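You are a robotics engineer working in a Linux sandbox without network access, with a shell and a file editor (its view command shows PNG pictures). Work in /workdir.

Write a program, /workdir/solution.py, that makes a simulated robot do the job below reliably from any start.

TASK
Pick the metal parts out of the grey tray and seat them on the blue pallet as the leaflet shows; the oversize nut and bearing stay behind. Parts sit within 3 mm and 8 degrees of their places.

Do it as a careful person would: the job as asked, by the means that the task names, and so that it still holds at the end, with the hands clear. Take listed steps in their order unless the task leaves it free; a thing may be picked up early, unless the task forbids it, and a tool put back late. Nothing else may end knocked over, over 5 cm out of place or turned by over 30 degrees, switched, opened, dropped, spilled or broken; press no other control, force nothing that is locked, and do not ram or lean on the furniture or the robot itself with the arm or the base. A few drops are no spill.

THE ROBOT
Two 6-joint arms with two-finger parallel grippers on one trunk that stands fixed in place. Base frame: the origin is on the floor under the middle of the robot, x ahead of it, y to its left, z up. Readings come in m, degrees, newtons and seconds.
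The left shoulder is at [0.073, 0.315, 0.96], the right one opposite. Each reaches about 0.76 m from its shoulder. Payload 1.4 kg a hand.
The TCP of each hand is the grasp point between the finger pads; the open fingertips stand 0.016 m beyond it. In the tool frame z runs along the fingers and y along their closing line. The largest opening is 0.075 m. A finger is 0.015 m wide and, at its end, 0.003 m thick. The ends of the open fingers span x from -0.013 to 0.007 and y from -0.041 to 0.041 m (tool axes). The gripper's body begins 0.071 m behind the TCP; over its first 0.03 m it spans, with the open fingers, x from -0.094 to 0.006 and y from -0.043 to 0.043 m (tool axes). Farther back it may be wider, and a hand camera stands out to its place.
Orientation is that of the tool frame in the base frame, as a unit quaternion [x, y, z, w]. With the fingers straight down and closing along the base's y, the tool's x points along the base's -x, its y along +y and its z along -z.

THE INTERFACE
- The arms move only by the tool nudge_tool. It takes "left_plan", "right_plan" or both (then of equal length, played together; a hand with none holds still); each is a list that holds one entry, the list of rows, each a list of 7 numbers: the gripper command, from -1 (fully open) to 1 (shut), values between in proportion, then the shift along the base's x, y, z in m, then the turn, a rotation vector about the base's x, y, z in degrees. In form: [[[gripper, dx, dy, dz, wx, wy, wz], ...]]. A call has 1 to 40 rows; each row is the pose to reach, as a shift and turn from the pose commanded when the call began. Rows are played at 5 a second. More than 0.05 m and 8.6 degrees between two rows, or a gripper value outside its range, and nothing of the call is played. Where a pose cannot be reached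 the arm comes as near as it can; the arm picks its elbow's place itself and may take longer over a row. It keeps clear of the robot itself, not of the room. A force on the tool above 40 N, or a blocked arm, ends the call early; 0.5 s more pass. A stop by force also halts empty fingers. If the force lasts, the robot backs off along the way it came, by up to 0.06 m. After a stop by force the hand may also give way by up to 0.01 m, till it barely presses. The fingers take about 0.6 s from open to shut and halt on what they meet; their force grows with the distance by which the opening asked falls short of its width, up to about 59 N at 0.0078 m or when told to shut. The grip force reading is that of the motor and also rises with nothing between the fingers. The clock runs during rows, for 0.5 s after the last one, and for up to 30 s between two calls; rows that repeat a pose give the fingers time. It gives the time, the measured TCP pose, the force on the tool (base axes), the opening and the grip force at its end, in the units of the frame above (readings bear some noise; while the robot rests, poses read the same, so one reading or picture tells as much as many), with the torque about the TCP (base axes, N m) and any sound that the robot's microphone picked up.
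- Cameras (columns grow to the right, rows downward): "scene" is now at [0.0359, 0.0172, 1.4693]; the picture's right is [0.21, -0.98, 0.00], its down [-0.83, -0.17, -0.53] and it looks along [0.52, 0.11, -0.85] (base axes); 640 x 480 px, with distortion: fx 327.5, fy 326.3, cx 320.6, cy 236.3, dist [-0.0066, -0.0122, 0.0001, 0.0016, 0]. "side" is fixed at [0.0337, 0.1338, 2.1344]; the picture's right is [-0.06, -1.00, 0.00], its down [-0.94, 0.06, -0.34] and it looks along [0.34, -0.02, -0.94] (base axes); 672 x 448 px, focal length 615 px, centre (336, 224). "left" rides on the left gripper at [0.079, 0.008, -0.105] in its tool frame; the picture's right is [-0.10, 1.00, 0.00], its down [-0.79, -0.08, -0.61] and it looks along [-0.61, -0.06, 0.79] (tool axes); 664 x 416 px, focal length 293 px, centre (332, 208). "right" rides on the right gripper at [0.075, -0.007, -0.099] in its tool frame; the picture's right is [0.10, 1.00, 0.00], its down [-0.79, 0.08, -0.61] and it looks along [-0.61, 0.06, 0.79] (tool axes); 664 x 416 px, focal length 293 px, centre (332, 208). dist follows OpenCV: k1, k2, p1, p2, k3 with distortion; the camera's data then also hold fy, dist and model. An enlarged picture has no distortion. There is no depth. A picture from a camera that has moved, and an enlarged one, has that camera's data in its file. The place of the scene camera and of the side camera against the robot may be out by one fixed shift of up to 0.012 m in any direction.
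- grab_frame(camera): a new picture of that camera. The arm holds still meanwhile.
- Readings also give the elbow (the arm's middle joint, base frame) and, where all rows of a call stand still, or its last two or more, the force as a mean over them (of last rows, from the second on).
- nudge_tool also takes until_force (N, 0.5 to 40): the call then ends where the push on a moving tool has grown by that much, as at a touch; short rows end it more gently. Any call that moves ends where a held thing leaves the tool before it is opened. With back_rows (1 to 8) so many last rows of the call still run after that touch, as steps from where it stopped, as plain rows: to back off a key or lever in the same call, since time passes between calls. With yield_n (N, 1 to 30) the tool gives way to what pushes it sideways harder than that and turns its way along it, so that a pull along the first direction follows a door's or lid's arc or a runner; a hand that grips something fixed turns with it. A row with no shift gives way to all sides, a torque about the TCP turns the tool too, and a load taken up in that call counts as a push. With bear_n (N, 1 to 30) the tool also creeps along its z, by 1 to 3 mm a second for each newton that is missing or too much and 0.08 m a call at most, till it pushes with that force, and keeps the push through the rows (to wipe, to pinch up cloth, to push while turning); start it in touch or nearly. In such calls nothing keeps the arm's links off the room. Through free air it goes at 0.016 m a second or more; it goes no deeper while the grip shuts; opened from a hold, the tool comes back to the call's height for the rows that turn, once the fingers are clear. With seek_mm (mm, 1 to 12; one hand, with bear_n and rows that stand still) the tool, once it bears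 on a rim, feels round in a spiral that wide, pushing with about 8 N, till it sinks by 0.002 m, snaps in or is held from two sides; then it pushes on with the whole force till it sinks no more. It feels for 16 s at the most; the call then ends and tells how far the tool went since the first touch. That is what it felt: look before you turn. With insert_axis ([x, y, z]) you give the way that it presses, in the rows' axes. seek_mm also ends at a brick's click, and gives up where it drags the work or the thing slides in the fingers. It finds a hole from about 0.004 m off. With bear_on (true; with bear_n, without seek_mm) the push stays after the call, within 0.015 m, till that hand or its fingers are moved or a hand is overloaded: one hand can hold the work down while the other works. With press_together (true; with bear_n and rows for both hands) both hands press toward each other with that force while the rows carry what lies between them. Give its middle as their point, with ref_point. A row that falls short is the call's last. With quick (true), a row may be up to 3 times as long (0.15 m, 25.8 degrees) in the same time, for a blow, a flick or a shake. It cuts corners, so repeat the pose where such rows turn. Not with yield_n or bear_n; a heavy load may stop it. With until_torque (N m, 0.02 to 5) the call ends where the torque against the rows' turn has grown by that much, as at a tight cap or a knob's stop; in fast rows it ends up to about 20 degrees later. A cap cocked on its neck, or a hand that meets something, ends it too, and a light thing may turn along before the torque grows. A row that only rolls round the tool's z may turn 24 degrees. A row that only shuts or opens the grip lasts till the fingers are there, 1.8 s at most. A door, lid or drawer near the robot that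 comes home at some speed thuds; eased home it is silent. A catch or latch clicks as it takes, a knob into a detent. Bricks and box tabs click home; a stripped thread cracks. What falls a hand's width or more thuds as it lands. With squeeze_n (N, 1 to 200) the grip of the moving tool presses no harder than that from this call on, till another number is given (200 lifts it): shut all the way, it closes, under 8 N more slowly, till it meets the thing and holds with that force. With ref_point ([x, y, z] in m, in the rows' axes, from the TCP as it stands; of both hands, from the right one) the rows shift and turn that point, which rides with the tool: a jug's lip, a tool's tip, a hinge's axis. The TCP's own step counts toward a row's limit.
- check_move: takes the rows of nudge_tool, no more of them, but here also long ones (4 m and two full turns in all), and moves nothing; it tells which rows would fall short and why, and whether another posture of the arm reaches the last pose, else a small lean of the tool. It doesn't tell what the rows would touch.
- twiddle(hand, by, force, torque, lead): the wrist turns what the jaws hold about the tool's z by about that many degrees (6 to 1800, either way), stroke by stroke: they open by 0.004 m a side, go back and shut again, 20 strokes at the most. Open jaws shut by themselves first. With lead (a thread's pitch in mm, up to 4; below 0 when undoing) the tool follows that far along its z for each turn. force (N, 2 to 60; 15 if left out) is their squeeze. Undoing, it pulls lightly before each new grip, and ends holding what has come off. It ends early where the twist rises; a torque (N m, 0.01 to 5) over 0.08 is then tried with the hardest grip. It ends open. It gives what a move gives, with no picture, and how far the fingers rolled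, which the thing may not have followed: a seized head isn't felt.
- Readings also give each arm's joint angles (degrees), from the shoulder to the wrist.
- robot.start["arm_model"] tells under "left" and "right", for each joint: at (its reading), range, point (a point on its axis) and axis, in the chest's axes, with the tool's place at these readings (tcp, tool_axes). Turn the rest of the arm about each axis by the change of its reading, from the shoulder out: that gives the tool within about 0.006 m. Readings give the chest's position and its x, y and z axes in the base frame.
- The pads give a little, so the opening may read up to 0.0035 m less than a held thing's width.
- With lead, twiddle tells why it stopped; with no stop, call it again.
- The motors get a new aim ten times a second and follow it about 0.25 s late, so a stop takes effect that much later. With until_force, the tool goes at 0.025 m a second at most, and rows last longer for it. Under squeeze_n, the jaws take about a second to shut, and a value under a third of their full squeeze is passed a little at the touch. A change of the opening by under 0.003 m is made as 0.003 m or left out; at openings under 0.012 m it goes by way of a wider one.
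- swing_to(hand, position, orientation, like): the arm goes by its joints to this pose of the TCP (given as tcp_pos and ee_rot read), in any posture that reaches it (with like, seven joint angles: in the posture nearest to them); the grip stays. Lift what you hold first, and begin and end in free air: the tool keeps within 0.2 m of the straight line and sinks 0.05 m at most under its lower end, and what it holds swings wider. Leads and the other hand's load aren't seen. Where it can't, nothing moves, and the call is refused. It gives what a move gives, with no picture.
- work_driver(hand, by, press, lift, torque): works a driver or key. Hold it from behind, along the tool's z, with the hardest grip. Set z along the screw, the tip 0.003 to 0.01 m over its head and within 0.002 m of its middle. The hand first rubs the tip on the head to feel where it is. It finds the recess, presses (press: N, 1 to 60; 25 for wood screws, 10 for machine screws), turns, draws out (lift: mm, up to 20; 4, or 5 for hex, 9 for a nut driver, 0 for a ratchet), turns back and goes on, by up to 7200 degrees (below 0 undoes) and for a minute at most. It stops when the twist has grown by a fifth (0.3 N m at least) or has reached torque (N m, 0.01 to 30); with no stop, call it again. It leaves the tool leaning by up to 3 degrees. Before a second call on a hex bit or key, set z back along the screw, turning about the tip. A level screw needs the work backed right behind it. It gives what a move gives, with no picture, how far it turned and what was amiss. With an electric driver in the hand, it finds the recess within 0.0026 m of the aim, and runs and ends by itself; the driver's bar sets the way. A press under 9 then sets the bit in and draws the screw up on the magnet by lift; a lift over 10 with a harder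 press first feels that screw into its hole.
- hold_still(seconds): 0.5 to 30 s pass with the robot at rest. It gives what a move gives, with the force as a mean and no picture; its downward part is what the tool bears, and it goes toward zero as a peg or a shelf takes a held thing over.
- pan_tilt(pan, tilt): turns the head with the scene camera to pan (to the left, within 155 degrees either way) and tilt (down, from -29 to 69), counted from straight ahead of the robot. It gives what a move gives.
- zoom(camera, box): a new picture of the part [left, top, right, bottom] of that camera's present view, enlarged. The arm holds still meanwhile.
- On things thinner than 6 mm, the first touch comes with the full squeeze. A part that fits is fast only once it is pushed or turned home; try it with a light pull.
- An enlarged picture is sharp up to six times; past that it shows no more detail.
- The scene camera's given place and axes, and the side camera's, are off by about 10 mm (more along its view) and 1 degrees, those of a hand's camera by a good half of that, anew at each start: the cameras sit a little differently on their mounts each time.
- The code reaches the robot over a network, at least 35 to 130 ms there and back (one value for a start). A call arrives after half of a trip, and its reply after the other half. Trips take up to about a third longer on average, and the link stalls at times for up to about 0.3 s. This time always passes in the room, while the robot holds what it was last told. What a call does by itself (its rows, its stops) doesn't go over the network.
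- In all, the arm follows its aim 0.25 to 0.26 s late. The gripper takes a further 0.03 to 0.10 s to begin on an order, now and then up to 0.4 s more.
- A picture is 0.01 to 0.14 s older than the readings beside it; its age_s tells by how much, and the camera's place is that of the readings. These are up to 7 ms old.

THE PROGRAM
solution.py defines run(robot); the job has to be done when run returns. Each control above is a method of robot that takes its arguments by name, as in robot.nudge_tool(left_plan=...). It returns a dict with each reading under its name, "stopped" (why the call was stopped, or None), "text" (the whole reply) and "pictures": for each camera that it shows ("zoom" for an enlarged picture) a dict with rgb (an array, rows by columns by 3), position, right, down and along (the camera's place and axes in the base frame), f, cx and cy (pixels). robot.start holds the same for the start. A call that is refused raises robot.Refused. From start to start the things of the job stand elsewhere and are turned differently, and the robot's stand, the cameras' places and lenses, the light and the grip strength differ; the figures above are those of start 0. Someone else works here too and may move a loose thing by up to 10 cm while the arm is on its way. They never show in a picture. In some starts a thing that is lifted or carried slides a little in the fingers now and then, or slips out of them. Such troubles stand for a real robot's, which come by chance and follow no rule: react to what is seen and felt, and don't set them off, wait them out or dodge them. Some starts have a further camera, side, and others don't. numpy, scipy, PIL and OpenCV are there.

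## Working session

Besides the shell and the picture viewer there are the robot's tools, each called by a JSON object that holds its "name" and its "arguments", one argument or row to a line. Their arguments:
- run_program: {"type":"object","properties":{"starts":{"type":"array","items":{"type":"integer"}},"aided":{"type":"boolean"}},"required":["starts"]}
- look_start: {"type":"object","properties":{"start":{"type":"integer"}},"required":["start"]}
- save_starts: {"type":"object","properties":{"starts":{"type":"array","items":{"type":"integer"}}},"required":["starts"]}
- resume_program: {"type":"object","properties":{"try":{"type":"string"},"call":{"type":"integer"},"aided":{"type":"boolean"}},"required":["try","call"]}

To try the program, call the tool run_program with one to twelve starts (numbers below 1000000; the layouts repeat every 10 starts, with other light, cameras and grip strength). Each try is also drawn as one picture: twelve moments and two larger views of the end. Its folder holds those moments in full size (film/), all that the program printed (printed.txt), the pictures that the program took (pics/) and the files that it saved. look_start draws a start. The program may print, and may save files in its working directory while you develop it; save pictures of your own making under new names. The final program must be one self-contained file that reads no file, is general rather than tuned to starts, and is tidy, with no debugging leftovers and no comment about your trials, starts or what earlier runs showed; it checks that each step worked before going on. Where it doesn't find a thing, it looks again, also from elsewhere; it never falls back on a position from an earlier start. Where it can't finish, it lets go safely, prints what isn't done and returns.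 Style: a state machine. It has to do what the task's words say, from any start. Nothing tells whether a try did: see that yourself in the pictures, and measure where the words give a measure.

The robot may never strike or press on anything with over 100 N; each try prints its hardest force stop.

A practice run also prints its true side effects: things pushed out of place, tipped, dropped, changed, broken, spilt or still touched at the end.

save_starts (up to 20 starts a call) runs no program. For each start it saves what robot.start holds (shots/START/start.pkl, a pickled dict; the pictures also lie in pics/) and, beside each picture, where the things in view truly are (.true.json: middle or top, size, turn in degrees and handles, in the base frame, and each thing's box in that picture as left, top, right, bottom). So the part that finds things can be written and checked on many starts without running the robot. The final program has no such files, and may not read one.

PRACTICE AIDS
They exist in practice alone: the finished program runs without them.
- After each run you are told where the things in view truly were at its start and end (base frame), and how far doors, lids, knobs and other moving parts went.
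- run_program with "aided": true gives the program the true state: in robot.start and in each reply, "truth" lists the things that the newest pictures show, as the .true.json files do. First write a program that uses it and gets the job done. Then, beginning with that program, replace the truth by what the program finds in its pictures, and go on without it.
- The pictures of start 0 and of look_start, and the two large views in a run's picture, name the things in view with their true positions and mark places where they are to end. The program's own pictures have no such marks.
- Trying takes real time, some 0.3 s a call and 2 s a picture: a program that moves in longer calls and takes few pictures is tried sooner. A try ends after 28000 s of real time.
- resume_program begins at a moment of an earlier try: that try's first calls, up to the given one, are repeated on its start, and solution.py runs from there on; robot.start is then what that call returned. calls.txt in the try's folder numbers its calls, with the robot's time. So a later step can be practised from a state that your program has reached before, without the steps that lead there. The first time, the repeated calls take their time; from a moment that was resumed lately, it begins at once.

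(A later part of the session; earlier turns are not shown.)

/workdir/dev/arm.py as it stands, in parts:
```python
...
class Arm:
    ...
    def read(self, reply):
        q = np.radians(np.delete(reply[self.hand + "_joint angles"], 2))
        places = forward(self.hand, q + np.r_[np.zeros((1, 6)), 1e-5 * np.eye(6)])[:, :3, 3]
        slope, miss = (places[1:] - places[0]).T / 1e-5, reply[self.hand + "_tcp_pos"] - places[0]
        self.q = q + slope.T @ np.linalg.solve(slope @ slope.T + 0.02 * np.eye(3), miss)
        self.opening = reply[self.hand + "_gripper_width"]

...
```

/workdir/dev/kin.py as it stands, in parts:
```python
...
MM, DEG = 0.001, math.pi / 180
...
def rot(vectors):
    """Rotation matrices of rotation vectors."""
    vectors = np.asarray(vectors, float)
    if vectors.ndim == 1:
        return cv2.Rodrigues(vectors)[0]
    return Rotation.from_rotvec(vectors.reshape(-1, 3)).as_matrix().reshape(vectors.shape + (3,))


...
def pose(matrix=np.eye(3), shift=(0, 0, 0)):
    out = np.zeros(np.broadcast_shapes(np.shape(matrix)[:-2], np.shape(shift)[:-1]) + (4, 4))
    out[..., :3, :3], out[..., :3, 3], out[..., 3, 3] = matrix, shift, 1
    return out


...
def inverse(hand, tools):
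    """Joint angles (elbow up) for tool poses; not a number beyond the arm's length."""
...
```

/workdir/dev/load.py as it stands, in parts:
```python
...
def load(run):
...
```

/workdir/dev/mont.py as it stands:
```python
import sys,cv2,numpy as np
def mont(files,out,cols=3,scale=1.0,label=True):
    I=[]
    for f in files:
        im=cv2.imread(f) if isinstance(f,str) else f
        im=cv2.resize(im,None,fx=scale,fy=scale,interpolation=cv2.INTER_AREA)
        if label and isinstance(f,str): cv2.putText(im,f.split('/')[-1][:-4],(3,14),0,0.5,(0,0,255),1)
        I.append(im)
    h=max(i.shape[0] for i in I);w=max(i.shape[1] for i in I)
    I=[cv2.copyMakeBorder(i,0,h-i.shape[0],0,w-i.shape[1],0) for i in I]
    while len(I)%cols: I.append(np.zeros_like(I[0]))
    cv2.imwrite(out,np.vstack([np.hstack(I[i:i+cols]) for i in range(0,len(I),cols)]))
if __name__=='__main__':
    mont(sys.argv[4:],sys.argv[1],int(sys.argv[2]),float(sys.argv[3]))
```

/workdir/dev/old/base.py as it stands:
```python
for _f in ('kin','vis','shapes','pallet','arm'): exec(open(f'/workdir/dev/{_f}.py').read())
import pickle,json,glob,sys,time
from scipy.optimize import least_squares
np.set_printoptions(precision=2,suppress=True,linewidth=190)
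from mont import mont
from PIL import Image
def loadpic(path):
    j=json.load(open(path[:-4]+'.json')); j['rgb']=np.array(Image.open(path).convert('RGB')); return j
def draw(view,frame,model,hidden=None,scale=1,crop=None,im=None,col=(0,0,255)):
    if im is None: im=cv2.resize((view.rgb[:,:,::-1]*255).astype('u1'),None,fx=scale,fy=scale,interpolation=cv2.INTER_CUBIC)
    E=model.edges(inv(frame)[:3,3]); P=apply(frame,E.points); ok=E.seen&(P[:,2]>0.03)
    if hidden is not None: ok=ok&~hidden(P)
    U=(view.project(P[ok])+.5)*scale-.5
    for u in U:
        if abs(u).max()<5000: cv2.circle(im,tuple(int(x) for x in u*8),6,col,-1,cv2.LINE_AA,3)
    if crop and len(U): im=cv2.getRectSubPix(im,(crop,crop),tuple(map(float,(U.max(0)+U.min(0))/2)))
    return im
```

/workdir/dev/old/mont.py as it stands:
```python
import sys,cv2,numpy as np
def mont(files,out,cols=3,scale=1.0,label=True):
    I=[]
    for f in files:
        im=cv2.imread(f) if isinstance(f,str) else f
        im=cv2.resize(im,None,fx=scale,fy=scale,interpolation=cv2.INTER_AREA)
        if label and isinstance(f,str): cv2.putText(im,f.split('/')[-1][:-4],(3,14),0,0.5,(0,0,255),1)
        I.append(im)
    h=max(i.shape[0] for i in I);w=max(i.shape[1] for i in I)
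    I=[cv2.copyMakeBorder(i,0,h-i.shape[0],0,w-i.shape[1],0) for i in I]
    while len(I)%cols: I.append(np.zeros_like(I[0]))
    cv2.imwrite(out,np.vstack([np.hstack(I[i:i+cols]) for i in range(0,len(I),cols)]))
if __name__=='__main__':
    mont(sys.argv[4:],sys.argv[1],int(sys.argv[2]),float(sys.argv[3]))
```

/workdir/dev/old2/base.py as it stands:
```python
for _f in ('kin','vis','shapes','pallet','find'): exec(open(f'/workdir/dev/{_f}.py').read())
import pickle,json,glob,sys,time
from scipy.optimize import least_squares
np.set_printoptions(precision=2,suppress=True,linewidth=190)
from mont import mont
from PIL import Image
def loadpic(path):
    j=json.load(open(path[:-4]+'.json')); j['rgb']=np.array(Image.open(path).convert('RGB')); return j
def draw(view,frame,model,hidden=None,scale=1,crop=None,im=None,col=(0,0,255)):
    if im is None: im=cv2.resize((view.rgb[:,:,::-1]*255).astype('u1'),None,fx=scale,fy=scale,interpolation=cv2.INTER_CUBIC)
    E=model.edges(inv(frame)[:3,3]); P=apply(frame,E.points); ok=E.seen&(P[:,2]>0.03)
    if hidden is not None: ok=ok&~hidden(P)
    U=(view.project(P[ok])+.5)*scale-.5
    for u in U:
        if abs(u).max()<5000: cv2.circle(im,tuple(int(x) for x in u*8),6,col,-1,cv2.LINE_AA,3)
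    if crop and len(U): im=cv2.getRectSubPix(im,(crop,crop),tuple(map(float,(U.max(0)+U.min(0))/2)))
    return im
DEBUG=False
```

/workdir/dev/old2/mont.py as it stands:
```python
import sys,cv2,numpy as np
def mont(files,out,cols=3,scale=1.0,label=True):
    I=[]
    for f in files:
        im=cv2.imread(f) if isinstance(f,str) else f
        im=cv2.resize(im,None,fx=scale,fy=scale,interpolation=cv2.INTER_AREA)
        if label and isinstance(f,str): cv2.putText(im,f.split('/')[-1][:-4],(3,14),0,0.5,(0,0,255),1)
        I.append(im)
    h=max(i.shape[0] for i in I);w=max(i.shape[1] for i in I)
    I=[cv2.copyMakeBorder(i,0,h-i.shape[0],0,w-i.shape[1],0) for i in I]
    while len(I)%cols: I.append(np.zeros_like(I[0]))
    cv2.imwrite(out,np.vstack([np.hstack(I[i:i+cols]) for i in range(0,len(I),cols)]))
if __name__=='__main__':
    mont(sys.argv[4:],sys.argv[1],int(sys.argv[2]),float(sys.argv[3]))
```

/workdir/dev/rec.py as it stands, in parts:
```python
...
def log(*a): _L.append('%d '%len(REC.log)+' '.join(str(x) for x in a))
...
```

View /workdir/runs/016_start0/film.png

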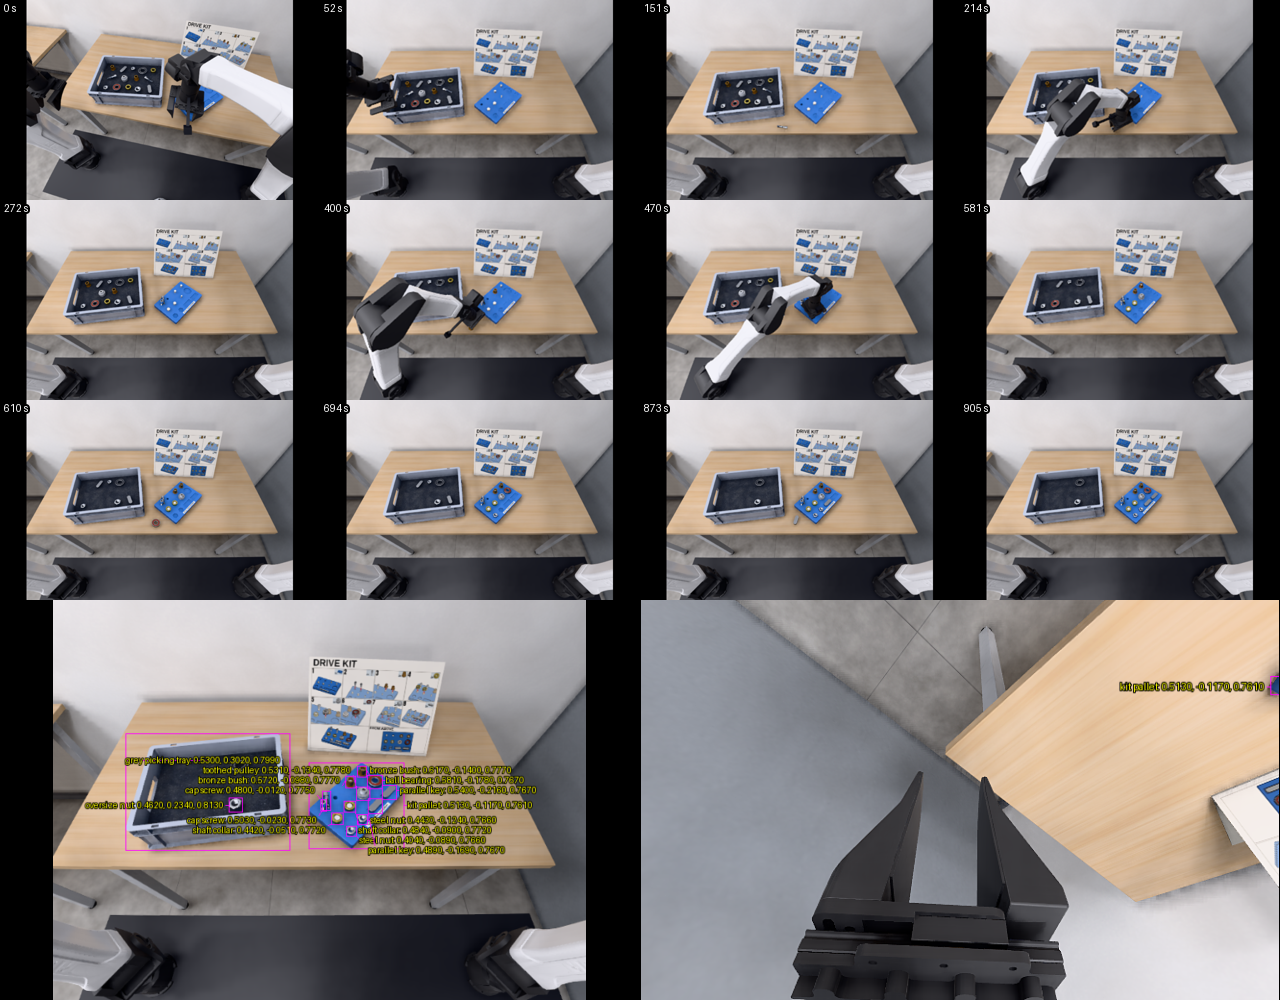

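```bash
cd /workdir/runs; cat > /workdir/dev/lg.sh <<'EOF'
#!/bin/bash
grep -v "locate\| survey\| choose$\| take$\| deliver$\| back_off\| insert$\| set_down$" /workdir/runs/$1/log.txt | sed 's/  */ /g; s/\[ /[/g; s/ \]/]/g' | awk '{ if ($0 ~ /[LR][0-9.]+ a-?[0-9]+ t/ || $0 ~ /NONE/) printf "\n%s", $0; else { $1=""; printf " |%s", $0 } } END {print ""}'
EOF
chmod +x /workdir/dev/lg.sh; /workdir/dev/lg.sh 016_start0 | sed 's/| sits screw[^|]*//g' | tail -28; echo; /workdir/dev/lg.sh 016_start3 | sed 's/| sits screw \(0...\)[^|]*/ s\1/g'
```

```text
289 collar L1.9 a32 t32 j6=-28 w32 @0.62,0.18,0.82 | take collar 0.78 [0.6 -5. 0.8] | grip 30.8 off [-3. -0.4 -1.4]
294 L0.9 a32 t31 j6=-16 w32 seat | held collar 0.77 [0.7 -0.3 -0.8 0.1 0.7 -0.2] | pallet 0.78 [1.9 -4.4 1.9 -0.6 -0.5 -0.2] | held collar 0.88 [-0.1 0. 0.1 0. -0.1 -0.] | pallet 0.70 [-0.4 -1. -0.3 -0. 0.2 -0.2] | miss [-2.4 -1.5] | miss [-1.6 0.3] | miss [1.7 0.2] | miss [-1. -0.8] | in [2.7 2. 7.5] | wiggled [1. -0.6 0.4] 
313 pulley L3.2 a0 t0 j6=53 w22 @0.52,0.34,0.82 | take pulley 0.69 [-1.7 -0.5 -0.1] | grip 20.7 off [0.3 0.1 -0.9]
318 L3.2 a0 t0 j6=2 w22 @0.34,-0.03,0.76 | held pulley 0.71 [-2.6 -0.4 -0.5 0. -2.3 0.] | down [-0.7 0.2 0.3] 
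330 pulley R0.2 a0 t0 j6=8 w22 @0.34,-0.03,0.76 | take pulley 0.74 [0. 2.8 -0.1] | grip 20.2 off [-2.7 -0.6 -4.9]
335 R0.2 a0 t0 j6=86 w22 seat | held pulley 0.69 [-1. 0.2 -0.3 -0.2 1.3 0.] | pallet 0.77 [1.8 -1. 0.8 -0.3 0.5 -0.2] | held pulley 0.70 [-0. -0. -0.1 -0.3 0.2 0.] | pallet 0.81 [-2. 1.1 -0.3 -0. -0.2 0.3] | miss [-2.5 0.8] | miss [0.4 0.2] | in [0.1 0.1 -0.6] 
350 screw NONE
354 screw NONE
358 bearing L3.7 a0 t0 j6=3 w47 @0.45,0.36,0.82 | take bearing 0.87 [0.2 -0.7 -0.2] | grip 45.3 off [-2.1 0.6 -2.4]
363 L3.7 a0 t0 j6=-4 w47 @0.36,0.02,0.76 | held bearing 0.79 [-0.2 -0.4 0.1 -0.1 0.5 -0.] | down [-0.3 0.2 -0.9]
375 bearing R0.7 a-11 t-11 j6=-66 w47 @0.36,0.02,0.76 | take bearing 0.69 [-1. 2.7 0.] | grip 45.7 off [-1. -0.8 -0.8]
380 R0.5 a-11 t-12 j6=107 w47 seat | held bearing 0.83 [-0.2 0.1 -0.4 -0. 0.3 -0.] | pallet 0.72 [1.1 -0.4 1.1 -0.3 0. -0.2] | held bearing 0.88 [0. -0. 0. -0.1 -0.1 -0.] | pallet 0.68 [-1.6 0.2 -0.6 -0. 0.1 0.3] | miss [0.5 1.2] | miss [2.8 0.8] | miss [-0.9 -0.6] | miss [0.9 2.2] | in [0.6 -1.7 2.]
399 nut L0.5 a0 t1 j6=-56 w24 @0.43,0.42,0.82 | take nut 0.62 [0.2 -3.1 0.9] | grip 23.1 off [-1.2 0.1 -0.1]
404 L0.4 a0 t0 j6=-112 w24 seat | held nut 0.75 [1.7 -0.2 -1.4 -0.2 1.9 1.1] | pallet 0.71 [-2. -1.6 -0. -0.4 -0.1 -0.] | held nut 0.78 [0.2 -0.1 -0.1 -0.1 0.1 0.2] | pallet 0.66 [-0.9 0.7 0.6 0.1 -0. 0.3] | miss [-0.2 -2.7] | miss [1.1 0.9] | miss [-0.9 -1.3] | miss [-0.7 2.5] | in [-0.8 -1.9 2.3]
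423 nut L1.6 a21 t22 j6=-11 w24 @0.61,0.31,0.82 | take nut 0.67 [0.6 -3.6 1.2] | grip 22.8 off [0.2 -0.6 -2.3]
428 L1.0 a21 t21 j6=3 w24 seat | held nut 0.84 [0.6 -0.3 -2. -0.4 0.6 0.3] | pallet 0.81 [2. -2.8 0.7 -0.1 -0.3 -0.2] | held nut 0.92 [0.1 -0. -0. -0.3 0.1 0.1] | pallet 0.79 [-0.5 1.7 1.2 -0.3 -0.1 0.1] | miss [-3.3 0.1] | miss [0.8 -1.1] | miss [0.9 -1.] | miss [0.3 -0.5] | in [-0.8 0.9 0.6]
445 key L3.3 a0 t0 j6=33 w20 @0.48,0.17,0.82 | take key 0.70 [-2.8 -1.8 1.] | grip 19.0 off [-0.5 -0.9 -6.3]
450 L3.3 a0 t0 j6=39 w20 @0.36,-0.01,0.76 | held key 0.68 [-1.1 -0.3 -0.6 -0.3 0.2 0.] | down [1.1 0. 1.3]
462 key R0.3 a0 t0 j6=39 w20 @0.36,-0.01,0.76 | take key 0.52 [0.4 2.8 0.7] | grip 19.2 off [0.9 1.6 -1.5]
467 R0.3 a0 t0 j6=54 w20 seat | held key 0.72 [-0.2 0.1 0.2 -0.1 0. -0.3] | pallet 0.82 [1.8 -0.3 -0.5 -0.1 0.1 -0.3] | held key 0.77 [0.2 -0.1 -0.4 0. 0.1 0.1] | pallet 0.79 [0.4 0.5 0.3 -0. 0. 0.] | miss [0.7 -0.4] | miss [-0.9 0.4] | miss [-1. -0.2] | miss [0.1 0.5] | in [-1.4 -0. 0.6] | sits key 0.95 [-0.5 0.3 -0.4] 5.29 | sits key 0.89 [-0.4 0.1 -0.4] 5.85
485 key R0.3 a11 t11 j6=58 w20 @0.48,-0.17,0.79 | take key 0.63 [0.3 0.4 1.] | grip 18.9 off [-0.3 0.2 -2.4]
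490 R0.2 a11 t12 j6=58 w20 seat | held key 0.68 [-3.3 0. 4.1 -0.3 0. 0.2] | pallet 0.83 [3.1 -0.7 0.7 -0.2 0.2 -0.2] | held key 0.77 [-0.4 0. 0.8 -0.1 -0.3 -0.1] | pallet 0.80 [-1.8 0.9 -0.5 -0.1 -0. 0.3] | miss [-1. 1.1] | miss [-1.5 -0.6] | miss [-1.6 -0.4] | miss [0. -0.2] | in [-0.5 0.3 0.7] | sits key 0.95 [0.3 -0.5 -0.2] 4.71
507 key L4.6 a21 t22 j6=-28 w20 @0.59,0.37,0.82 | take key 0.65 [1.4 -4.2 0.4] | grip 19.0 off [-0.4 -1.6 -0.6]
512 L4.1 a21 t21 j6=24 w20 @0.38,0.02,0.76 | held key 0.63 [-0.1 -0.2 -1. 0. 0.5 -0.2] | down [-2.6 0.9 0.3] | sits key 0.94 [0.4 -0.5 -0.2] 5.38 | sits key 0.86 [0.5 -0.6 -0.3] 6.29
525 key R2.3 a0 t0 j6=54 w20 @0.48,-0.17,0.79 | take key 0.47 [2.2 1.3 -1.] | grip 19.2 off [1.5 0.4 -1.2]
530 R1.5 a0 t0 j6=54 w20 seat | held key 0.67 [-1.4 0.1 2.6 -0. 0.7 -0.2] | pallet 0.81 [1.8 -0.3 0.7 -0.1 0.1 -0.3] | held key 0.76 [0.1 -0.1 -0.3 -0. -0.3 0.1] | pallet 0.80 [-1.2 1.3 -0.3 -0.1 0.1 0.4] | miss [0. 0.9] | miss [0. -0.1] | in [0.7 -1.5 0.9] | sits key 0.95 [0.9 0.3 -0.1] 4.72
546 key R0.6 a11 t11 j6=58 w20 @0.38,0.02,0.76 | take key 0.72 [2.9 1.1 -0.1] | grip 19.0 off [0.1 1.6 -3.7]
551 R0.5 a11 t12 j6=51 w20 seat | held key 0.58 [0.1 -0. -0.3 0.1 0. -0.6] | pallet 0.79 [3.3 0.3 -0.2 0.2 -0.3 -0.5] | held key 0.58 [-0.3 -0. 0.5 0.1 -0.3 -0.2] | pallet 0.77 [-0. 0.3 -0.4 -0.1 0.2 -0.1] | miss [0.3 0.5] | in [-1.5 -0.8 3.5] | wiggled [0.6 0.9 -0.1] | sits key 0.95 [0.9 0.3 -0.1] 4.82 | sits key 0.92 [0.4 0.9 -0.2] 4.08 | finish

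 | prepare | calibrate
58 screw L6.8 a90 t3 j6=-37 w18 @0.46,0.17,0.81 | take screw 0.83 [-0.2 -2.3 0.] | grip 16.6 off [-0.9 -0.9 -3.1]
63 L6.7 a90 t3 j6=-96 w18 @0.49,0.18,0.81 | held screw 0.78 [-3.8 -0.4 4.7 0. 2.9 0.5] | down [-0.4 -1.2 0.7]
73 screw R3.5 a-45 t41 j6=-6 w18 @0.50,0.19,0.81 | take screw 0.79 [0.1 4.2 0.] | grip 16.4 off [-3.4 -0.1 -2.]
78 R2.0 a-45 t-45 j6=45 w18 seat | NO ROUTE | held screw 0.77 [0.6 0.3 3.7 -0.2 1.6 -0.3] | down [-1.7 -1.7 -0.8]
87 screw R3.5 a-45 t41 j6=-6 w18 @0.49,0.18,0.81 | take screw 0.79 [0.9 6. 0.] | grip 10.3 off [-7.1 0.1 -0.8]
97 screw R5.0 a-50 t36 j6=-9 w18 @0.49,0.18,0.81 | take screw 0.76 [-2.1 -1.4 0.] | grip 16.3 off [-4. 0.6 -3.5]
102 R3.6 a-50 t-50 j6=70 w18 seat | held screw 0.92 [-1.9 0.1 4.1 -0.1 1.9 -0.1] | pallet 0.87 [2.1 2.3 -2.2 0.4 -0.4 0.1] | held screw 0.82 [-0.2 0. 0.3 0. -0.1 0.1] | pallet 0.85 [0.6 -0.4 -0.4 -0.2 0.1 0.1] | miss [1.2 0.4] | miss [0.4 1.9] | miss [0.3 -0.6] | in [-0.5 -0. -3.3]  s0.38 s0.40
121 screw R12.6 a115 t28 j6=5 w18 @0.33,-0.75,0.74 | take screw 0.15 [13.4 2.1 0.]
130 screw R11.1 a102 t15 j6=-20 w18 @0.45,-0.10,0.81 | take screw 0.66 [0. -0.8 0.] | grip 16.6 off [-1.2 0.3 -2.3]
135 R10.7 a102 t15 j6=69 w18 @0.29,-0.41,0.74 | held screw 0.71 [-5.8 0.4 5.1 -0.1 6.8 -0.5] | down [-1.7 1.1 2.6]
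150 screw R3.5 a54 t-31 j6=45 w18 @0.30,-0.41,0.74 | take screw 0.79 [-3.7 1.1 0.] | grip 16.5 off [1.5 -1.3 -1.2]
155 R2.6 a54 t55 j6=6 w18 seat | held screw 0.79 [0.1 -0.1 0.8 -0. -0.9 0.1] | pallet 0.88 [1.8 0.6 0.7 0.9 -0.5 0.1] | held screw 0.69 [-0.1 0. 0.2 -0. 0.3 0.1] | pallet 0.74 [-0.6 0.4 -0.6 0. -0.1 -0.2] | miss [0.8 -0.5] | miss [2.9 -1.7] | miss [-0.2 -0.3] | in [-1.3 -1.1 -2.1]  s0.36 s0.35
173 screw R8.3 a115 t28 j6=2 w18 @0.33,-0.76,0.74 | take screw 0.15 [12.4 5.7 0.]
182 screw R8.3 a115 t28 j6=-1 w18 @0.33,-0.76,0.74 | take screw 0.13 [-4.9 -15. 0.]
192 screw NONE
198 screw NONE
205 screw NONE
211 bush R0.3 a11 t11 j6=5 w22 @0.48,-0.00,0.80 | take bush 0.87 [1. 1.7 0.2] | grip 20.9 off [1.3 1.6 3.7]
216 R0.1 a11 t12 j6=3 w22 seat | held bush 0.67 [-0. 0. 0.8 -0. -0.3 0.] | pallet 0.85 [-1.2 -0.2 0.3 0.5 -0.1 -0.1] | held bush 0.73 [0. -0. -0.1 -0.1 0.3 0.1] | pallet 0.86 [0.1 -0.3 -0.4 -0. -0. 0.] | miss [1.6 -0.9] | miss [0.4 -0.9] | miss [0.2 0.2] | in [-0.2 1.5 -0.5]
234 bush L3.6 a11 t12 j6=6 w22 @0.55,0.16,0.80 | take bush 0.80 [-0.2 -1.8 -0.1] | grip 20.6 off [1.3 -0.6 1.1]
239 L3.3 a11 t11 j6=-8 w22 @0.46,-0.01,0.80 | held bush 0.81 [-0.2 -0.2 -0.1 0.1 0.1 -0.] | down [1.7 -0.4 5.4]
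252 bush R0.1 a0 t0 j6=-85 w22 @0.46,-0.01,0.80 | take bush 0.87 [-0.9 1.6 -0.2] | grip 20.9 off [0.8 0.8 2.5]
257 R0.0 a0 t0 j6=0 w22 seat | held bush 0.65 [-0. 0.1 -1.2 -0.1 0.7 -0.] | pallet 0.80 [-1.4 -0.3 0.2 0.2 0.2 0.1] | held bush 0.64 [0.1 -0.1 -0.1 -0.2 -0.2 0.] | pallet 0.82 [-0.1 0.5 -0.2 0.2 0.1 0.] | miss [-0.7 -0.2] | in [0.9 1.6 -0.4]
273 collar R0.3 a11 t11 j6=-24 w32 @0.41,0.03,0.80 | take collar 0.74 [-0.3 1. -0.2] | grip 30.5 off [-1.5 0.9 -2.8]
278 R0.1 a11 t12 j6=-12 w32 seat | held collar 0.84 [-0.3 0. 1.3 -0.2 0.7 0.1] | pallet 0.82 [-1. -1.4 0.6 0.1 -0.2 -0.] | held collar 0.81 [-0.1 0. 0.1 -0. -0.1 0.] | pallet 0.76 [0.6 -0.2 0.1 0.2 -0.1 -0.1] | miss [0.1 0.4] | in [0.3 2.4 0.2]
294 collar R1.4 a0 t-1 j6=-95 w32 @0.55,-0.10,0.80 | take collar 0.58 [0.3 3.4 0.1] | grip 30.2 off [-0.4 -0.3 0.2]
299 R0.0 a0 t0 j6=-59 w32 seat | held collar 0.84 [-0.2 0. -0.9 0.1 -0.1 0.] | pallet 0.79 [0.8 -0.6 -0.6 -0.1 0.2 -0.1] | held collar 0.76 [-0. 0. 0. 0. 0. 0.] | pallet 0.76 [1.5 -0.6 0.3 0. 0.2 0.2] | miss [-1. -1.] | miss [-1.2 -2.] | miss [2.6 -0.5] | miss [-0.8 -0.7] | in [0.4 0.8 -0.1]
319 pulley R1.0 a21 t21 j6=-2 w22 @0.47,0.07,0.80 | take pulley 0.74 [0.5 2.2 -0.2] | grip 20.7 off [1.4 -0.9 1.9]
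324 R0.4 a21 t22 j6=5 w22 seat | held pulley 0.72 [-1.3 0.1 1.3 -0.3 -0.3 0.3] | pallet 0.79 [-1.6 -0.2 0.5 0.4 -0. -0.1] | held pulley 0.74 [0.1 0. -0.1 -0.1 0.1 0.1] | pallet 0.80 [-0. 0.2 -0.3 0.1 -0. 0.1] | miss [0.6 -0.2] | in [0.4 0.1 0.4]
339 bearing R0.9 a-11 t-10 j6=101 w47 @0.40,0.10,0.80 | take bearing 0.86 [0.7 1.1 -0.1] | grip 0.0 off [4.9 0.5 -7.4] | still bearing 0.29 0.73 | still screw 0.21 0.0
354 bearing R0.6 a11 t12 j6=37 w47 @0.38,0.10,0.80 | take bearing 0.29 [-0.4 0.4 -0.1]
362 bearing R0.6 a11 t12 j6=32 w47 @0.38,0.10,0.80 | take bearing 0.83 [0.5 1.4 -0.1] | grip 45.8 off [4. -1.2 4.]
367 R3.2 a11 t11 j6=3 w47 @0.48,-0.08,0.80 | held bearing 0.77 [-0.7 -0.1 1.3 -0.2 -0.9 0.1] | down [-1. -1.3 -0.5]
380 bearing R1.3 a0 t0 j6=-23 w47 @0.48,-0.08,0.80 | take bearing 0.83 [2. 3.4 0.2] | grip 45.8 off [5.8 2.1 0.2]
385 R1.2 a0 t0 j6=14 w47 seat | held bearing 0.73 [-1.8 0. 0.1 0.3 -2.1 -0.] | pallet 0.76 [-2. -0.8 0.2 0. -0. -0.] | held bearing 0.82 [-0.1 -0. 0.1 0.1 -0.1 0.] | pallet 0.74 [0.1 0.5 -0.9 0.2 -0. -0.] | miss [-1.8 0.7] | miss [-1.6 1.1] | miss [-1.7 0.7] | miss [-1. -1.3] | in [-2.7 1.3 4.1] | wiggled [-2.1 1.6 4.4]
406 nut R1.8 a32 t31 j6=-2 w24 @0.55,0.03,0.80 | take nut 0.77 [-0.2 2.2 1.6] | grip 23.0 off [7.4 1.6 2.]
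411 NONE | held nut 0.61 [0.2 -0.2 -0.4 0.1 -0.7 -0.1] | down [-1.5 1.3 8.] | still screw 0.21 0.18
424 nut R1.8 a32 t30 j6=-1 w24 @0.56,0.03,0.80 | take nut 0.71 [-0.7 1.8 1.1] | grip 0.0 off [-7.4 -0.6 -5.4]
437 nut R1.8 a32 t30 j6=-2 w24 @0.55,0.03,0.80 | take nut 0.75 [-0.5 2.3 0.9] | grip 23.1 off [5. 2.4 2.9]
442 NONE | held nut 0.66 [1.1 -0.3 -1.5 -0.1 -0.3 0.1] | down [-0.4 1.4 1.2]
454 nut R4.6 a32 t30 j6=-1 w24 @0.55,0.03,0.80 | take nut 0.70 [-0.9 2.2 0.9] | grip 22.6 off [-3.5 1.4 -3.6]
459 R2.3 a32 t32 j6=-57 w24 seat | held nut 0.94 [0.4 0. -0.2 -0.2 0.6 -0.2] | pallet 0.77 [1.2 -1.7 0.1 -0. 0.3 -0.2] | held nut 0.86 [0.1 0. -0.1 -0. -0.1 -0.1] | pallet 0.69 [1.8 -0.1 0.6 0.5 -0. 0.] | miss [0.8 1.1] | miss [0.4 -0.3] | in [0.2 -0.5 3.1] | wiggled [0.2 -0.4 0.9]
477 nut R2.5 a32 t31 j6=47 w24 @0.39,0.16,0.80 | take nut 0.63 [-1.1 0.9 0.6] | grip 22.9 off [1.7 -1.5 0.7]
482 R0.9 a32 t31 j6=12 w24 seat | held nut 0.94 [1.3 -0.1 -0.6 -0.1 0.4 0.1] | pallet 0.30 [-6. -9.9 -11.2 -5.3 4.2 -0.4] | still screw 0.45 0.25
494 R0.9 a32 t32 j6=12 w24 seat | held nut 0.94 [0.2 -0. -0.4 -0.1 0.1 0.1] | pallet 0.77 [1.7 -0.8 2.5 0.4 -0.1 0.1] | held nut 0.90 [0.2 -0. -0.2 -0.1 0.2 -0.1] | pallet 0.75 [-0.9 -0.7 -1.7 0.1 0.1 -0.2] | miss [0.8 -1.7] | miss [-1.3 -0.] | miss [1.9 1.9] | miss [1.4 -2.2] | in [5.5 -0.6 5.3] | wiggled [9.2 -1.9 5.8] | sits nut 0.32 [1.2 -0.3 0.1] 3.33 | sits nut 0.25 [0.6 -0.3 -0.2] 5.27
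516 nut R0.0 a0 t0 j6=-44 w24 @0.50,-0.45,0.76 | take nut 0.81 [2.7 1.3 0.9] | grip 22.9 off [-0.7 -0.9 -2.]
521 R0.0 a0 t0 j6=11 w24 seat | held nut 0.72 [0.4 -0. -0.1 0. 1. 0.6] | pallet 0.82 [-1.1 -2.3 2.1 0.3 0.2 -0.3] | held nut 0.69 [0.1 -0. -0.1 -0. 0.1 0.2] | pallet 0.76 [1.6 -0.2 -1.7 0.1 -0. 0.4] | miss [-2.5 1.7] | miss [-1.1 -0.9] | miss [0.1 1.4] | miss [-0.7 -0.6] | in [0.3 0.8 0.8]
541 key R0.4 a0 t-1 j6=22 w20 @0.40,-0.09,0.80 | take key 0.70 [0.8 0.5 -0.9] | grip 19.2 off [-0.6 0.5 -2.1]
546 R0.4 a0 t0 j6=75 w20 seat | held key 0.82 [-0. -0. 0. -0.3 -0.3 0.6] | pallet 0.77 [-2.6 -0.1 0.1 0.1 -0.3 -0.1] | held key 0.78 [0. 0. 0. -0.2 0.2 -0.2] | pallet 0.77 [0.1 0.3 1. 0.1 -0.2 0.1] | miss [2.8 0.6] | miss [2.6 0.2] | miss [1.7 -0.] | miss [-0.6 -1.9] | in [-0.1 2. -1.2] | sits key 0.91 [0.1 -0.4 -0.1] 3.46
566 key L4.4 a21 t22 j6=-6 w20 @0.54,0.09,0.80 | take key 0.73 [0.9 -4.6 -0.4] | grip 19.0 off [-4.5 -0.5 -3.4]
571 L3.9 a21 t21 j6=25 w20 @0.46,-0.06,0.80 | held key 0.84 [0.1 -0.3 -1.4 -0.6 1.2 -0.3] | down [0.8 1.5 0.6]
584 key R0.5 a0 t0 j6=49 w20 @0.45,-0.05,0.80 | take key 0.78 [1.8 1. -1.2] | grip 19.2 off [2.1 -2.5 0.4]
589 R0.4 a0 t0 j6=-84 w20 seat | held key 0.87 [0.2 0. 0.3 0.2 -0.3 0.3] | pallet 0.82 [-0.3 0.5 1.4 0.1 0.8 -0.2] | held key 0.78 [0. 0. -0. 0. -0. -0.] | pallet 0.78 [1.8 -0. 0.2 0.1 0.2 0.3] | miss [2. 2.3] | miss [1.2 -0.1] | miss [2.1 0.] | miss [-1.1 0.2] | in [-0.3 -0.3 1.2] | sits key 0.92 [-0.2 -0.3 -0.2] 3.23 | finish
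```

```bash
cd /workdir/runs/016_start0; python ../../dev/mont.py /tmp/m.png 3 0.75 n0083_held_screw.jpg n0087_pallet_.jpg n0099_sits_screw.jpg n0123_held_screw.jpg n0127_pallet_.jpg n0141_sits_screw.jpg n0196_take_bush.jpg n0184_held_bush.jpg n0246_take_bush.jpg; sed -n 126,135p calls.txt | cut -c1-250
```

```text
126 242.8 s zoom
127 242.9 s grab_frame
128 244.8 s nudge_tool
129 246.6 s nudge_tool
130 248.1 s nudge_tool
131 249.7 s nudge_tool
132 251.3 s nudge_tool
133 254.9 s nudge_tool
134 256.1 s nudge_tool
135 257.4 s nudge_tool
```

View /tmp/m.png

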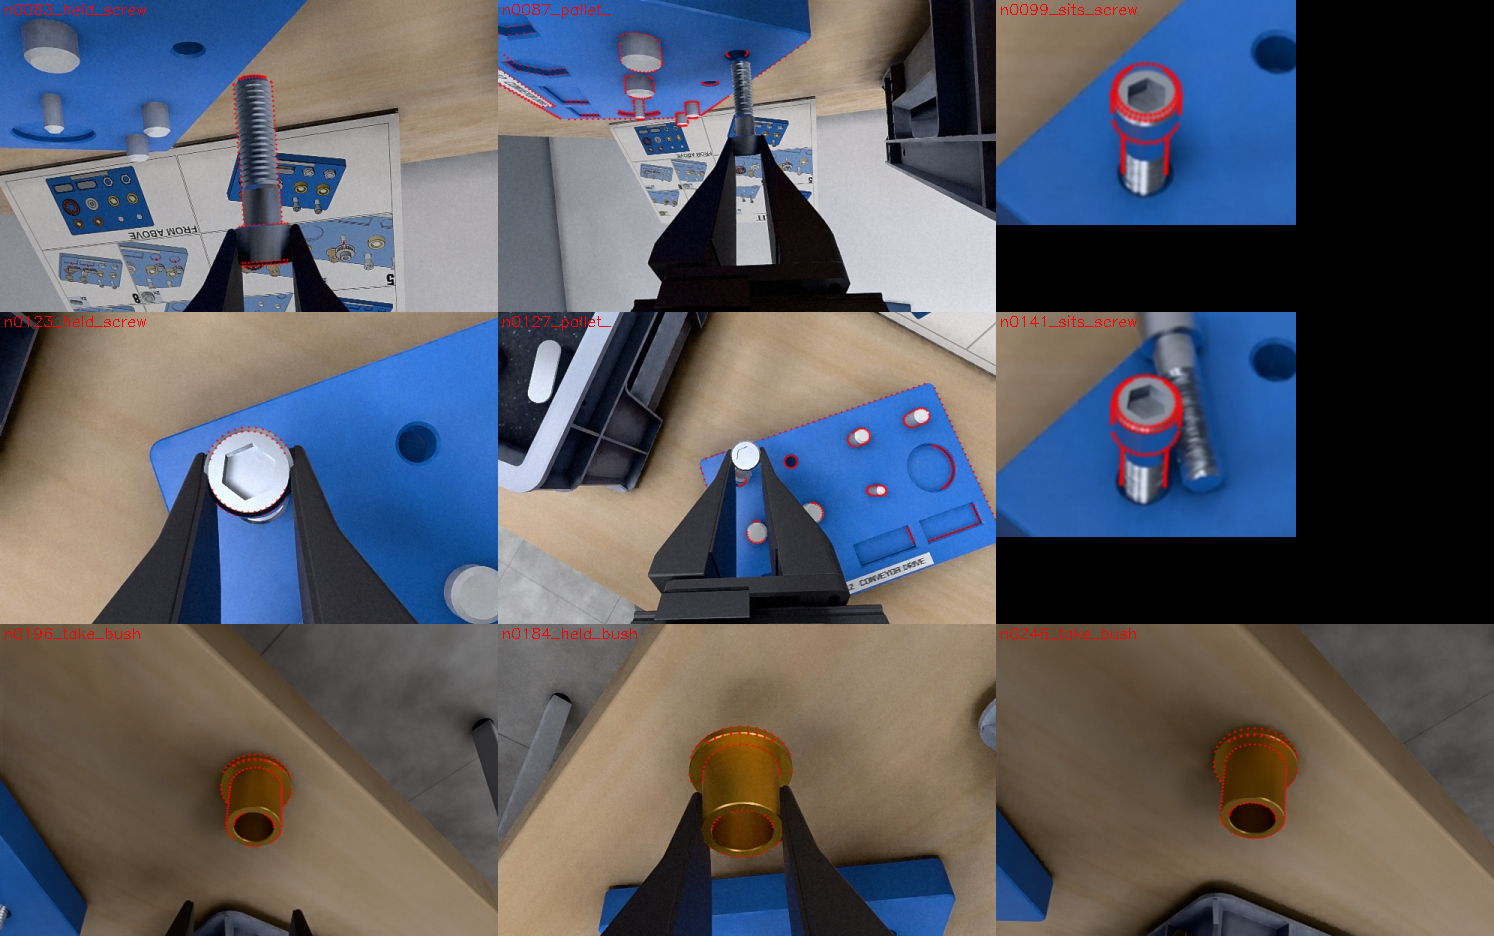

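```bash
cd /workdir/dev; cat > t14.py <<'EOF'
exec(open('/workdir/dev/base.py').read())
def track(folder):
    R=pickle.load(open(folder+'/rec.pkl','rb')); out={'left':[],'right':[]}
    def P(a,h): return pose(Rotation.from_quat(a[h+'_ee_rot']).as_matrix(),a[h+'_tcp_pos'])
    def Q(a,h): return np.radians(np.delete(a[h+'_joint angles'],2))
    cmd={h:P(R['start'],h) for h in out}; last={h:Q(R['start'],h) for h in out}
    for i,(name,k,a) in enumerate(R['log']):
        if name!='nudge_tool': continue
        for h in out:
            if h+'_plan' in k:
                rows=np.array(k[h+'_plan'][0]); T=pose(rot(rows[:,4:]*DEG)@cmd[h][:3,:3],cmd[h][:3,3]+rows[:,1:4])
                path=inverse(h,np.concatenate([cmd[h][None],T])); cmd[h]=T[-1]
                out[h].append(dict(n=i+1,path=path,q=Q(a,h),q0=last[h],cmd=cmd[h],P=P(a,h),text=a['text'],F=a[h+'_force'],t=a['time_s'])); last[h]=Q(a,h)
    return R,out
if __name__=='__main__':
    R,out=track(sys.argv[1]); h=sys.argv[2]; a,b=int(sys.argv[3]),int(sys.argv[4])
    for r in out[h]:
        if a<=r['n']<=b: print(r['n'],len(r['path'])-1,'e',(r['q']-r['path'][-1])/DEG,'mv',np.round((r['path'][-1]-r['path'][0])/DEG,1),'d',np.round((r['P']-r['cmd'])[:3,3]*1e3,1),'q',np.round(r['q']/DEG).astype(int))
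EOF
python t14.py ../runs/016_start3 right 335 440 | sed 's/  */ /g'; python - <<'EOF'
import pickle
R=pickle.load(open('/workdir/runs/016_start3/rec.pkl','rb'))
for n,k,a in R['log'][::-1]:
    if a.get('truth') and any('screw' in t['name'] for t in a['truth']):
        for t in a['truth']: print({x:t[x] for x in t if x!='box'})
        break
print(R['log'][340][2]['text'])
EOF
```

```text
340 33 e [-0.26 -0.65 1.28 -2.17 0.46 -0.29] mv [ 95.8 64.4 -65.3 2.5 -10.3 100.8] d [6.9 0.7 0.5] q [ 44 65 27 81 80 100]
342 9 e [-0.3 -0.67 -1.05 0.91 0.27 -0.44] mv [ 0.4 -7.6 28.8 -22. -0.3 11.5] d [ 3.8 -0.1 10.3] q [ 44 58 54 62 80 112]
343 2 e [-0.3 -0.77 -0.75 -0.59 -0.33 -0.24] mv [-0. -0. -0. 0. 0. 0.] d [ 6.4 4.6 11.7] q [ 44 58 54 60 79 112]
344 2 e [-0.3 -0.77 -0.75 -0.69 -0.33 0.06] mv [-0. 0. -0. 0. 0. 0.] d [ 6.8 4.9 12.1] q [ 44 58 54 60 79 112]
345 4 e [ 0.01 0.25 2.22 -1.44 0.18 -0.27] mv [-0.6 -2.2 -4.1 3.9 -0.6 0.4] d [ -2.8 -2.9 -12.5] q [ 44 56 53 63 79 112]
346 33 e [-0.02 0.59 -0.53 -0.29 -0.53 0.27] mv [ -95.6 -54.7 40. 17.1 11.3 -112.9] d [ 3.5 -1.7 -0.5] q [-52 2 90 82 89 0]
355 32 e [-0.37 -0.59 -0.3 0.5 -0.54 -0.34] mv [104.7 57. -53.8 -12.1 7.5 37.2] d [ 1.2 -1.5 6.4] q [52 58 37 70 97 37]
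357 32 e [ 0.34 0.8 -0.85 0.04 0.47 0.09] mv [-105. -56.7 56. 9.8 -7.2 -37.2] d [ 2.4 -3.1 0.2] q [-52 2 92 80 91 0]
363 33 e [-0.36 -0.72 -0.13 0.21 -0.48 -0.09] mv [105. 61.2 -64. -7. 6.2 32.1] d [ 1.7 -0.9 6.9] q [52 62 29 73 96 32]
365 8 e [-0.3 0.78 -0.67 1.15 -0.59 -0.42] mv [ 0.2 -0.5 13.5 -11.4 2.2 10.5] d [-1.5 -3.6 -3.9] q [53 63 42 62 98 42]
366 2 e [-0.2 0.08 0.63 -0.05 -0.49 -0.42] mv [ 0. 0. -0. 0. 0. 0.] d [-1. -2.7 -3.8] q [53 63 43 61 98 42]
367 4 e [ 0.11 -0.59 0.98 -0.38 -0.35 -0.16] mv [-0.5 0.7 -5.2 5.8 -0. -0.2] d [-2.4 0.6 0.9] q [53 63 38 67 98 42]
368 9 e [ 0.24 1.38 -0.51 0.79 0.29 0.31] mv [-22.8 -18.4 31.9 -17.8 -8.7 -39.7] d [-3.4 -0.7 -9.3] q [30 46 69 50 90 3]
370 5 e [-0.13 -0.45 -0.08 0.63 0.23 0.31] mv [ 0.7 3.2 2.4 -4. 0.2 0. ] d [-0.1 -1.4 4.3] q [30 48 72 46 90 3]
371 2 e [ 0.15 -0.68 -0.17 0.81 0.24 0.21] mv [-0.6 0.4 0.5 -1. -0. -0. ] d [-1.2 0.7 5.8] q [30 48 72 45 90 3]
372 2 e [ 0.25 -0.68 -0.17 0.61 0.04 0.31] mv [ 0. 0. -0. 0. 0. 0.] d [-1.3 1.9 6. ] q [30 48 72 45 90 3]
373 4 e [ 0.18 1.02 0.23 -0.09 0.06 0.29] mv [-0. -2.9 -3.4 5.3 -0.1 0. ] d [-2.7 0.1 -8.8] q [30 46 69 49 90 3]
374 28 e [ 0.21 0.42 -0.07 -0.52 0.23 -0.07] mv [-81.7 -44.2 23.6 30.6 -0.1 -2.5] d [ 2. -2.2 -1.8] q [-52 2 92 80 90 0]
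381 25 e [-0.35 -1.57 2.07 -2.74 -0.45 0.18] mv [ 84.4 62.4 -63.7 3.6 -0.3 -22.9] d [6.3 2. 3.7] q [ 32 62 31 81 89 -23]
383 8 e [-0.1 0.51 0.27 0.55 -0.16 -0.21] mv [ 0.1 1.2 11. -10.6 1.3 5.4] d [-3.4 -2.8 -4.5] q [ 32 65 40 74 91 -18]
384 2 e [-0.1 0.41 -0.33 0.45 -0.16 -0.11] mv [ 0. -0. 0. -0. 0. 0.] d [-0.8 -1.1 -1.6] q [ 32 65 39 74 91 -18]
385 4 e [-0.05 -1.09 1.78 -1.08 -0.16 -0.16] mv [-0.1 1.4 -8.3 6.9 0. 0.1] d [0.4 0. 1.5] q [ 32 65 33 79 91 -18]
386 18 e [ 0.22 -0.2 -0.45 0.25 -0.18 -0.61] mv [-33.5 -34. 65.6 -33.3 0.9 32.1] d [2. 1.4 2.8] q [-1 32 96 47 92 14]
389 5 e [ 0.21 -0.39 0.02 -0.02 0.47 0.08] mv [-0.6 6.4 1.2 -5.5 -1.4 -1. ] d [ 1.1 -0.1 2.2] q [-2 38 98 41 91 14]
392 4 e [ 0.19 -0.57 0.09 -0.14 0.7 0.06] mv [-0.1 0.6 -0.2 0. -0.2 -0.1] d [ 1.7 -0.7 2.6] q [-2 39 98 41 91 14]
393 4 e [ 0.15 -0.67 -0.06 -0.18 0.57 0.04] mv [-0.1 0.2 -0.1 0.3 -0.4 -0.1] d [ 2.9 -1.1 3.5] q [-2 39 98 41 90 14]
394 4 e [-0.15 -0.79 0.1 -0.39 0.6 0.05] mv [ 0.6 0.1 0. 0.1 -0. -0. ] d [ 3.3 -2.9 3.8] q [-1 39 98 41 90 14]
395 4 e [ 0.26 -0.42 0.08 0.22 0.62 0.06] mv [-0.7 0.1 -0.1 0.2 -0. -0. ] d [-0.1 -0.5 2.2] q [-2 39 98 42 90 14]
396 3 e [-0.13 -1.04 -0.44 1.95 0.65 0.07] mv [ 0.6 1. 0.5 -2.1 -0. -0. ] d [-1.9 -2.2 8.6] q [-2 40 98 42 90 14]
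397 14 e [-0.03 -0.22 -1.18 2.98 0.65 -0.23] mv [-0. -0.5 0.1 -0.5 0. 0.5] d [-4.5 -2.2 6.4] q [-1 40 97 42 90 14]
398 2 e [-0.03 -0.22 -0.78 1.98 0.65 -0.23] mv [0. 0. 0. 0. 0. 0.] d [-2.5 -2.3 4.6] q [-1 40 98 41 90 14]
399 4 e [-0.28 0.68 0.86 -0.84 0.62 -0.45] mv [ 0.3 -3.6 -3.1 7.1 0. 0.2] d [-3.8 -3.4 -7.4] q [-1 37 96 46 90 14]
400 14 e [ 0.31 0.62 -0.18 -0.39 0.33 0.31] mv [-51. -35. -4.1 34.3 -0.4 -14.1] d [ 2.4 -2.1 -2.2] q [-52 2 91 80 90 0]
407 32 e [-0.37 0.35 -1.79 0.76 0.14 0.12] mv [ 87.4 58.7 -53.2 -34.8 -3. -2.7] d [ 4.3 -1.6 5.6] q [35 61 36 47 86 -2]
409 9 e [-0.21 -0.38 -0.16 0.96 0.22 0.25] mv [ 0.2 0.6 13.4 -12.3 -0.7 -2.2] d [-0.2 -3.5 3.5] q [35 60 51 34 86 -5]
410 2 e [-0.21 -0.58 0.34 -0.14 0.32 0.25] mv [ 0. 0. -0. 0. 0. -0.] d [ 1.9 -2.4 3.8] q [35 60 52 33 86 -5]
411 4 e [ 0.08 1.21 1.08 -0.77 0.14 0.19] mv [-0.5 -2.5 -2.7 4.8 0.2 0.1] d [ -3.5 -1.8 -16.9] q [35 60 50 38 86 -5]
413 6 e [ 0.07 -0.28 0.2 0.59 -0.4 -0.39] mv [ 0. 0.5 4.6 -6.1 1.5 2.7] d [-2.4 -0.5 0.7] q [35 59 54 33 87 -2]
414 2 e [-0.29 -0.62 -0.29 1.21 -0.28 -0.32] mv [ 0.6 0.4 0.7 -1.1 -0. 0. ] d [-0.3 -2.9 5.8] q [35 59 54 32 87 -2]
415 2 e [-0.29 -0.62 -0.29 1.21 -0.38 -0.32] mv [ 0. 0. -0. 0. 0. 0.] d [-0.4 -2.8 5.5] q [35 59 54 32 87 -2]
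416 4 e [ 0.09 0.78 -0.07 0.04 -0.33 -0.17] mv [-0.4 -2.6 -5.4 6.9 0. -0. ] d [-2. 1. -7.5] q [35 58 48 38 87 -2]
417 34 e [ 0.42 0.71 -0.45 -0.38 -0.31 -0.42] mv [-86.9 -55.9 42.6 43.3 3. 2.7] d [ 3.9 -1.3 -1.5] q [-51 2 91 81 90 0]
425 32 e [-0.16 -1.33 1.62 -0.03 0.27 0.26] mv [ 87.4 58.8 -52.9 -35.9 -2.8 -2. ] d [-2. -4.1 4. ] q [36 58 40 46 88 -1]
427 9 e [ 0.13 -0.8 -0.35 0.35 0.38 0.29] mv [ -0.4 1.4 11.7 -12. -0.5 -0.9] d [ 1.1 1.6 10. ] q [35 60 50 34 88 -2]
428 2 e [ 0.13 -0.6 -0.65 0.25 0.08 0.19] mv [ 0. 0. 0. 0. 0. -0.] d [1.9 2.5 9.8] q [35 60 49 34 87 -2]
429 2 e [ 0.13 -0.6 -0.55 0.25 0.08 0.19] mv [ 0. 0. 0. 0. -0. -0.] d [1.9 2.4 9.5] q [35 60 49 34 87 -2]
430 4 e [ 0.13 0.67 0.9 -0.61 0.23 0.14] mv [-0.1 -1.9 -5.8 5.9 -0.1 -0. ] d [ -2.7 -0.2 -11.4] q [35 60 45 39 87 -2]
431 35 e [ 0.17 0.59 -0.61 -0.42 -0.33 -0.4 ] mv [-87.1 -58. 47.8 41.3 3.4 2.8] d [ 4. -2.7 -0.1] q [-52 2 91 80 90 0]
438 32 e [-0.56 -0.22 -0.75 0.7 0.11 0.15] mv [ 87.6 59. -53.9 -34.9 -3.5 -3. ] d [ 3.6 -4.8 5.5] q [35 60 37 46 87 -2]
440 9 e [-0.34 -0.58 0.19 0.02 0.31 0.14] mv [ 0.4 1.5 12.4 -12.3 -0.2 -0.2] d [ 2.4 -2.9 4.5] q [36 61 51 34 87 -3]
{'name': 'kit pallet', 'centre': [0.433, -0.393, 0.761], 'size': [0.26, 0.172, 0.043], 'yaw': 93.0, 'tilt': 0, 'foot_top_z': [0.74, 0.783]}
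{'name': 'cap screw', 'centre': [0.384, -0.491, 0.775], 'size': [0.018, 0.018, 0.057], 'yaw': 59.0, 'tilt': 0, 'foot_top_z': [0.747, 0.804]}
{'name': 'cap screw', 'centre': [0.381, -0.436, 0.775], 'size': [0.018, 0.018, 0.057], 'yaw': -39.0, 'tilt': 0, 'foot_top_z': [0.747, 0.804]}
{'name': 'bronze bush', 'centre': [0.374, -0.304, 0.777], 'size': [0.03, 0.03, 0.025], 'yaw': 118.0, 'tilt': 0, 'foot_top_z': [0.765, 0.79]}
{'name': 'bronze bush', 'centre': [0.377, -0.366, 0.777], 'size': [0.03, 0.03, 0.025], 'yaw': -130.0, 'tilt': 0, 'foot_top_z': [0.765, 0.79]}
{'name': 'shaft collar', 'centre': [0.435, -0.432, 0.772], 'size': [0.032, 0.032, 0.014], 'yaw': 29.0, 'tilt': 0, 'foot_top_z': [0.765, 0.779]}
{'name': 'shaft collar', 'centre': [0.438, -0.488, 0.772], 'size': [0.032, 0.032, 0.014], 'yaw': -94.0, 'tilt': 0, 'foot_top_z': [0.765, 0.779]}
{'name': 'toothed pulley', 'centre': [0.431, -0.367, 0.778], 'size': [0.038, 0.038, 0.026], 'yaw': -165.0, 'tilt': 0, 'foot_top_z': [0.765, 0.791]}
{'name': 'ball bearing', 'centre': [0.427, -0.301, 0.767], 'size': [0.047, 0.047, 0.014], 'yaw': -132.0, 'tilt': 0, 'foot_top_z': [0.76, 0.774]}
{'name': 'steel nut', 'centre': [0.493, -0.487, 0.766], 'size': [0.028, 0.024, 0.013], 'yaw': -88.0, 'tilt': 0, 'foot_top_z': [0.76, 0.773]}
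{'name': 'steel nut', 'centre': [0.49, -0.436, 0.766], 'size': [0.028, 0.024, 0.013], 'yaw': -147.0, 'tilt': 0, 'foot_top_z': [0.76, 0.773]}
{'name': 'parallel key', 'centre': [0.482, -0.302, 0.767], 'size': [0.056, 0.02, 0.012], 'yaw': 93.0, 'tilt': 0, 'foot_top_z': [0.761, 0.773]}
{'name': 'parallel key', 'centre': [0.486, -0.372, 0.767], 'size': [0.056, 0.02, 0.012], 'yaw': -87.0, 'tilt': 0, 'foot_top_z': [0.761, 0.773]}
2.31 times; it has an f, cx and cy of its own
```

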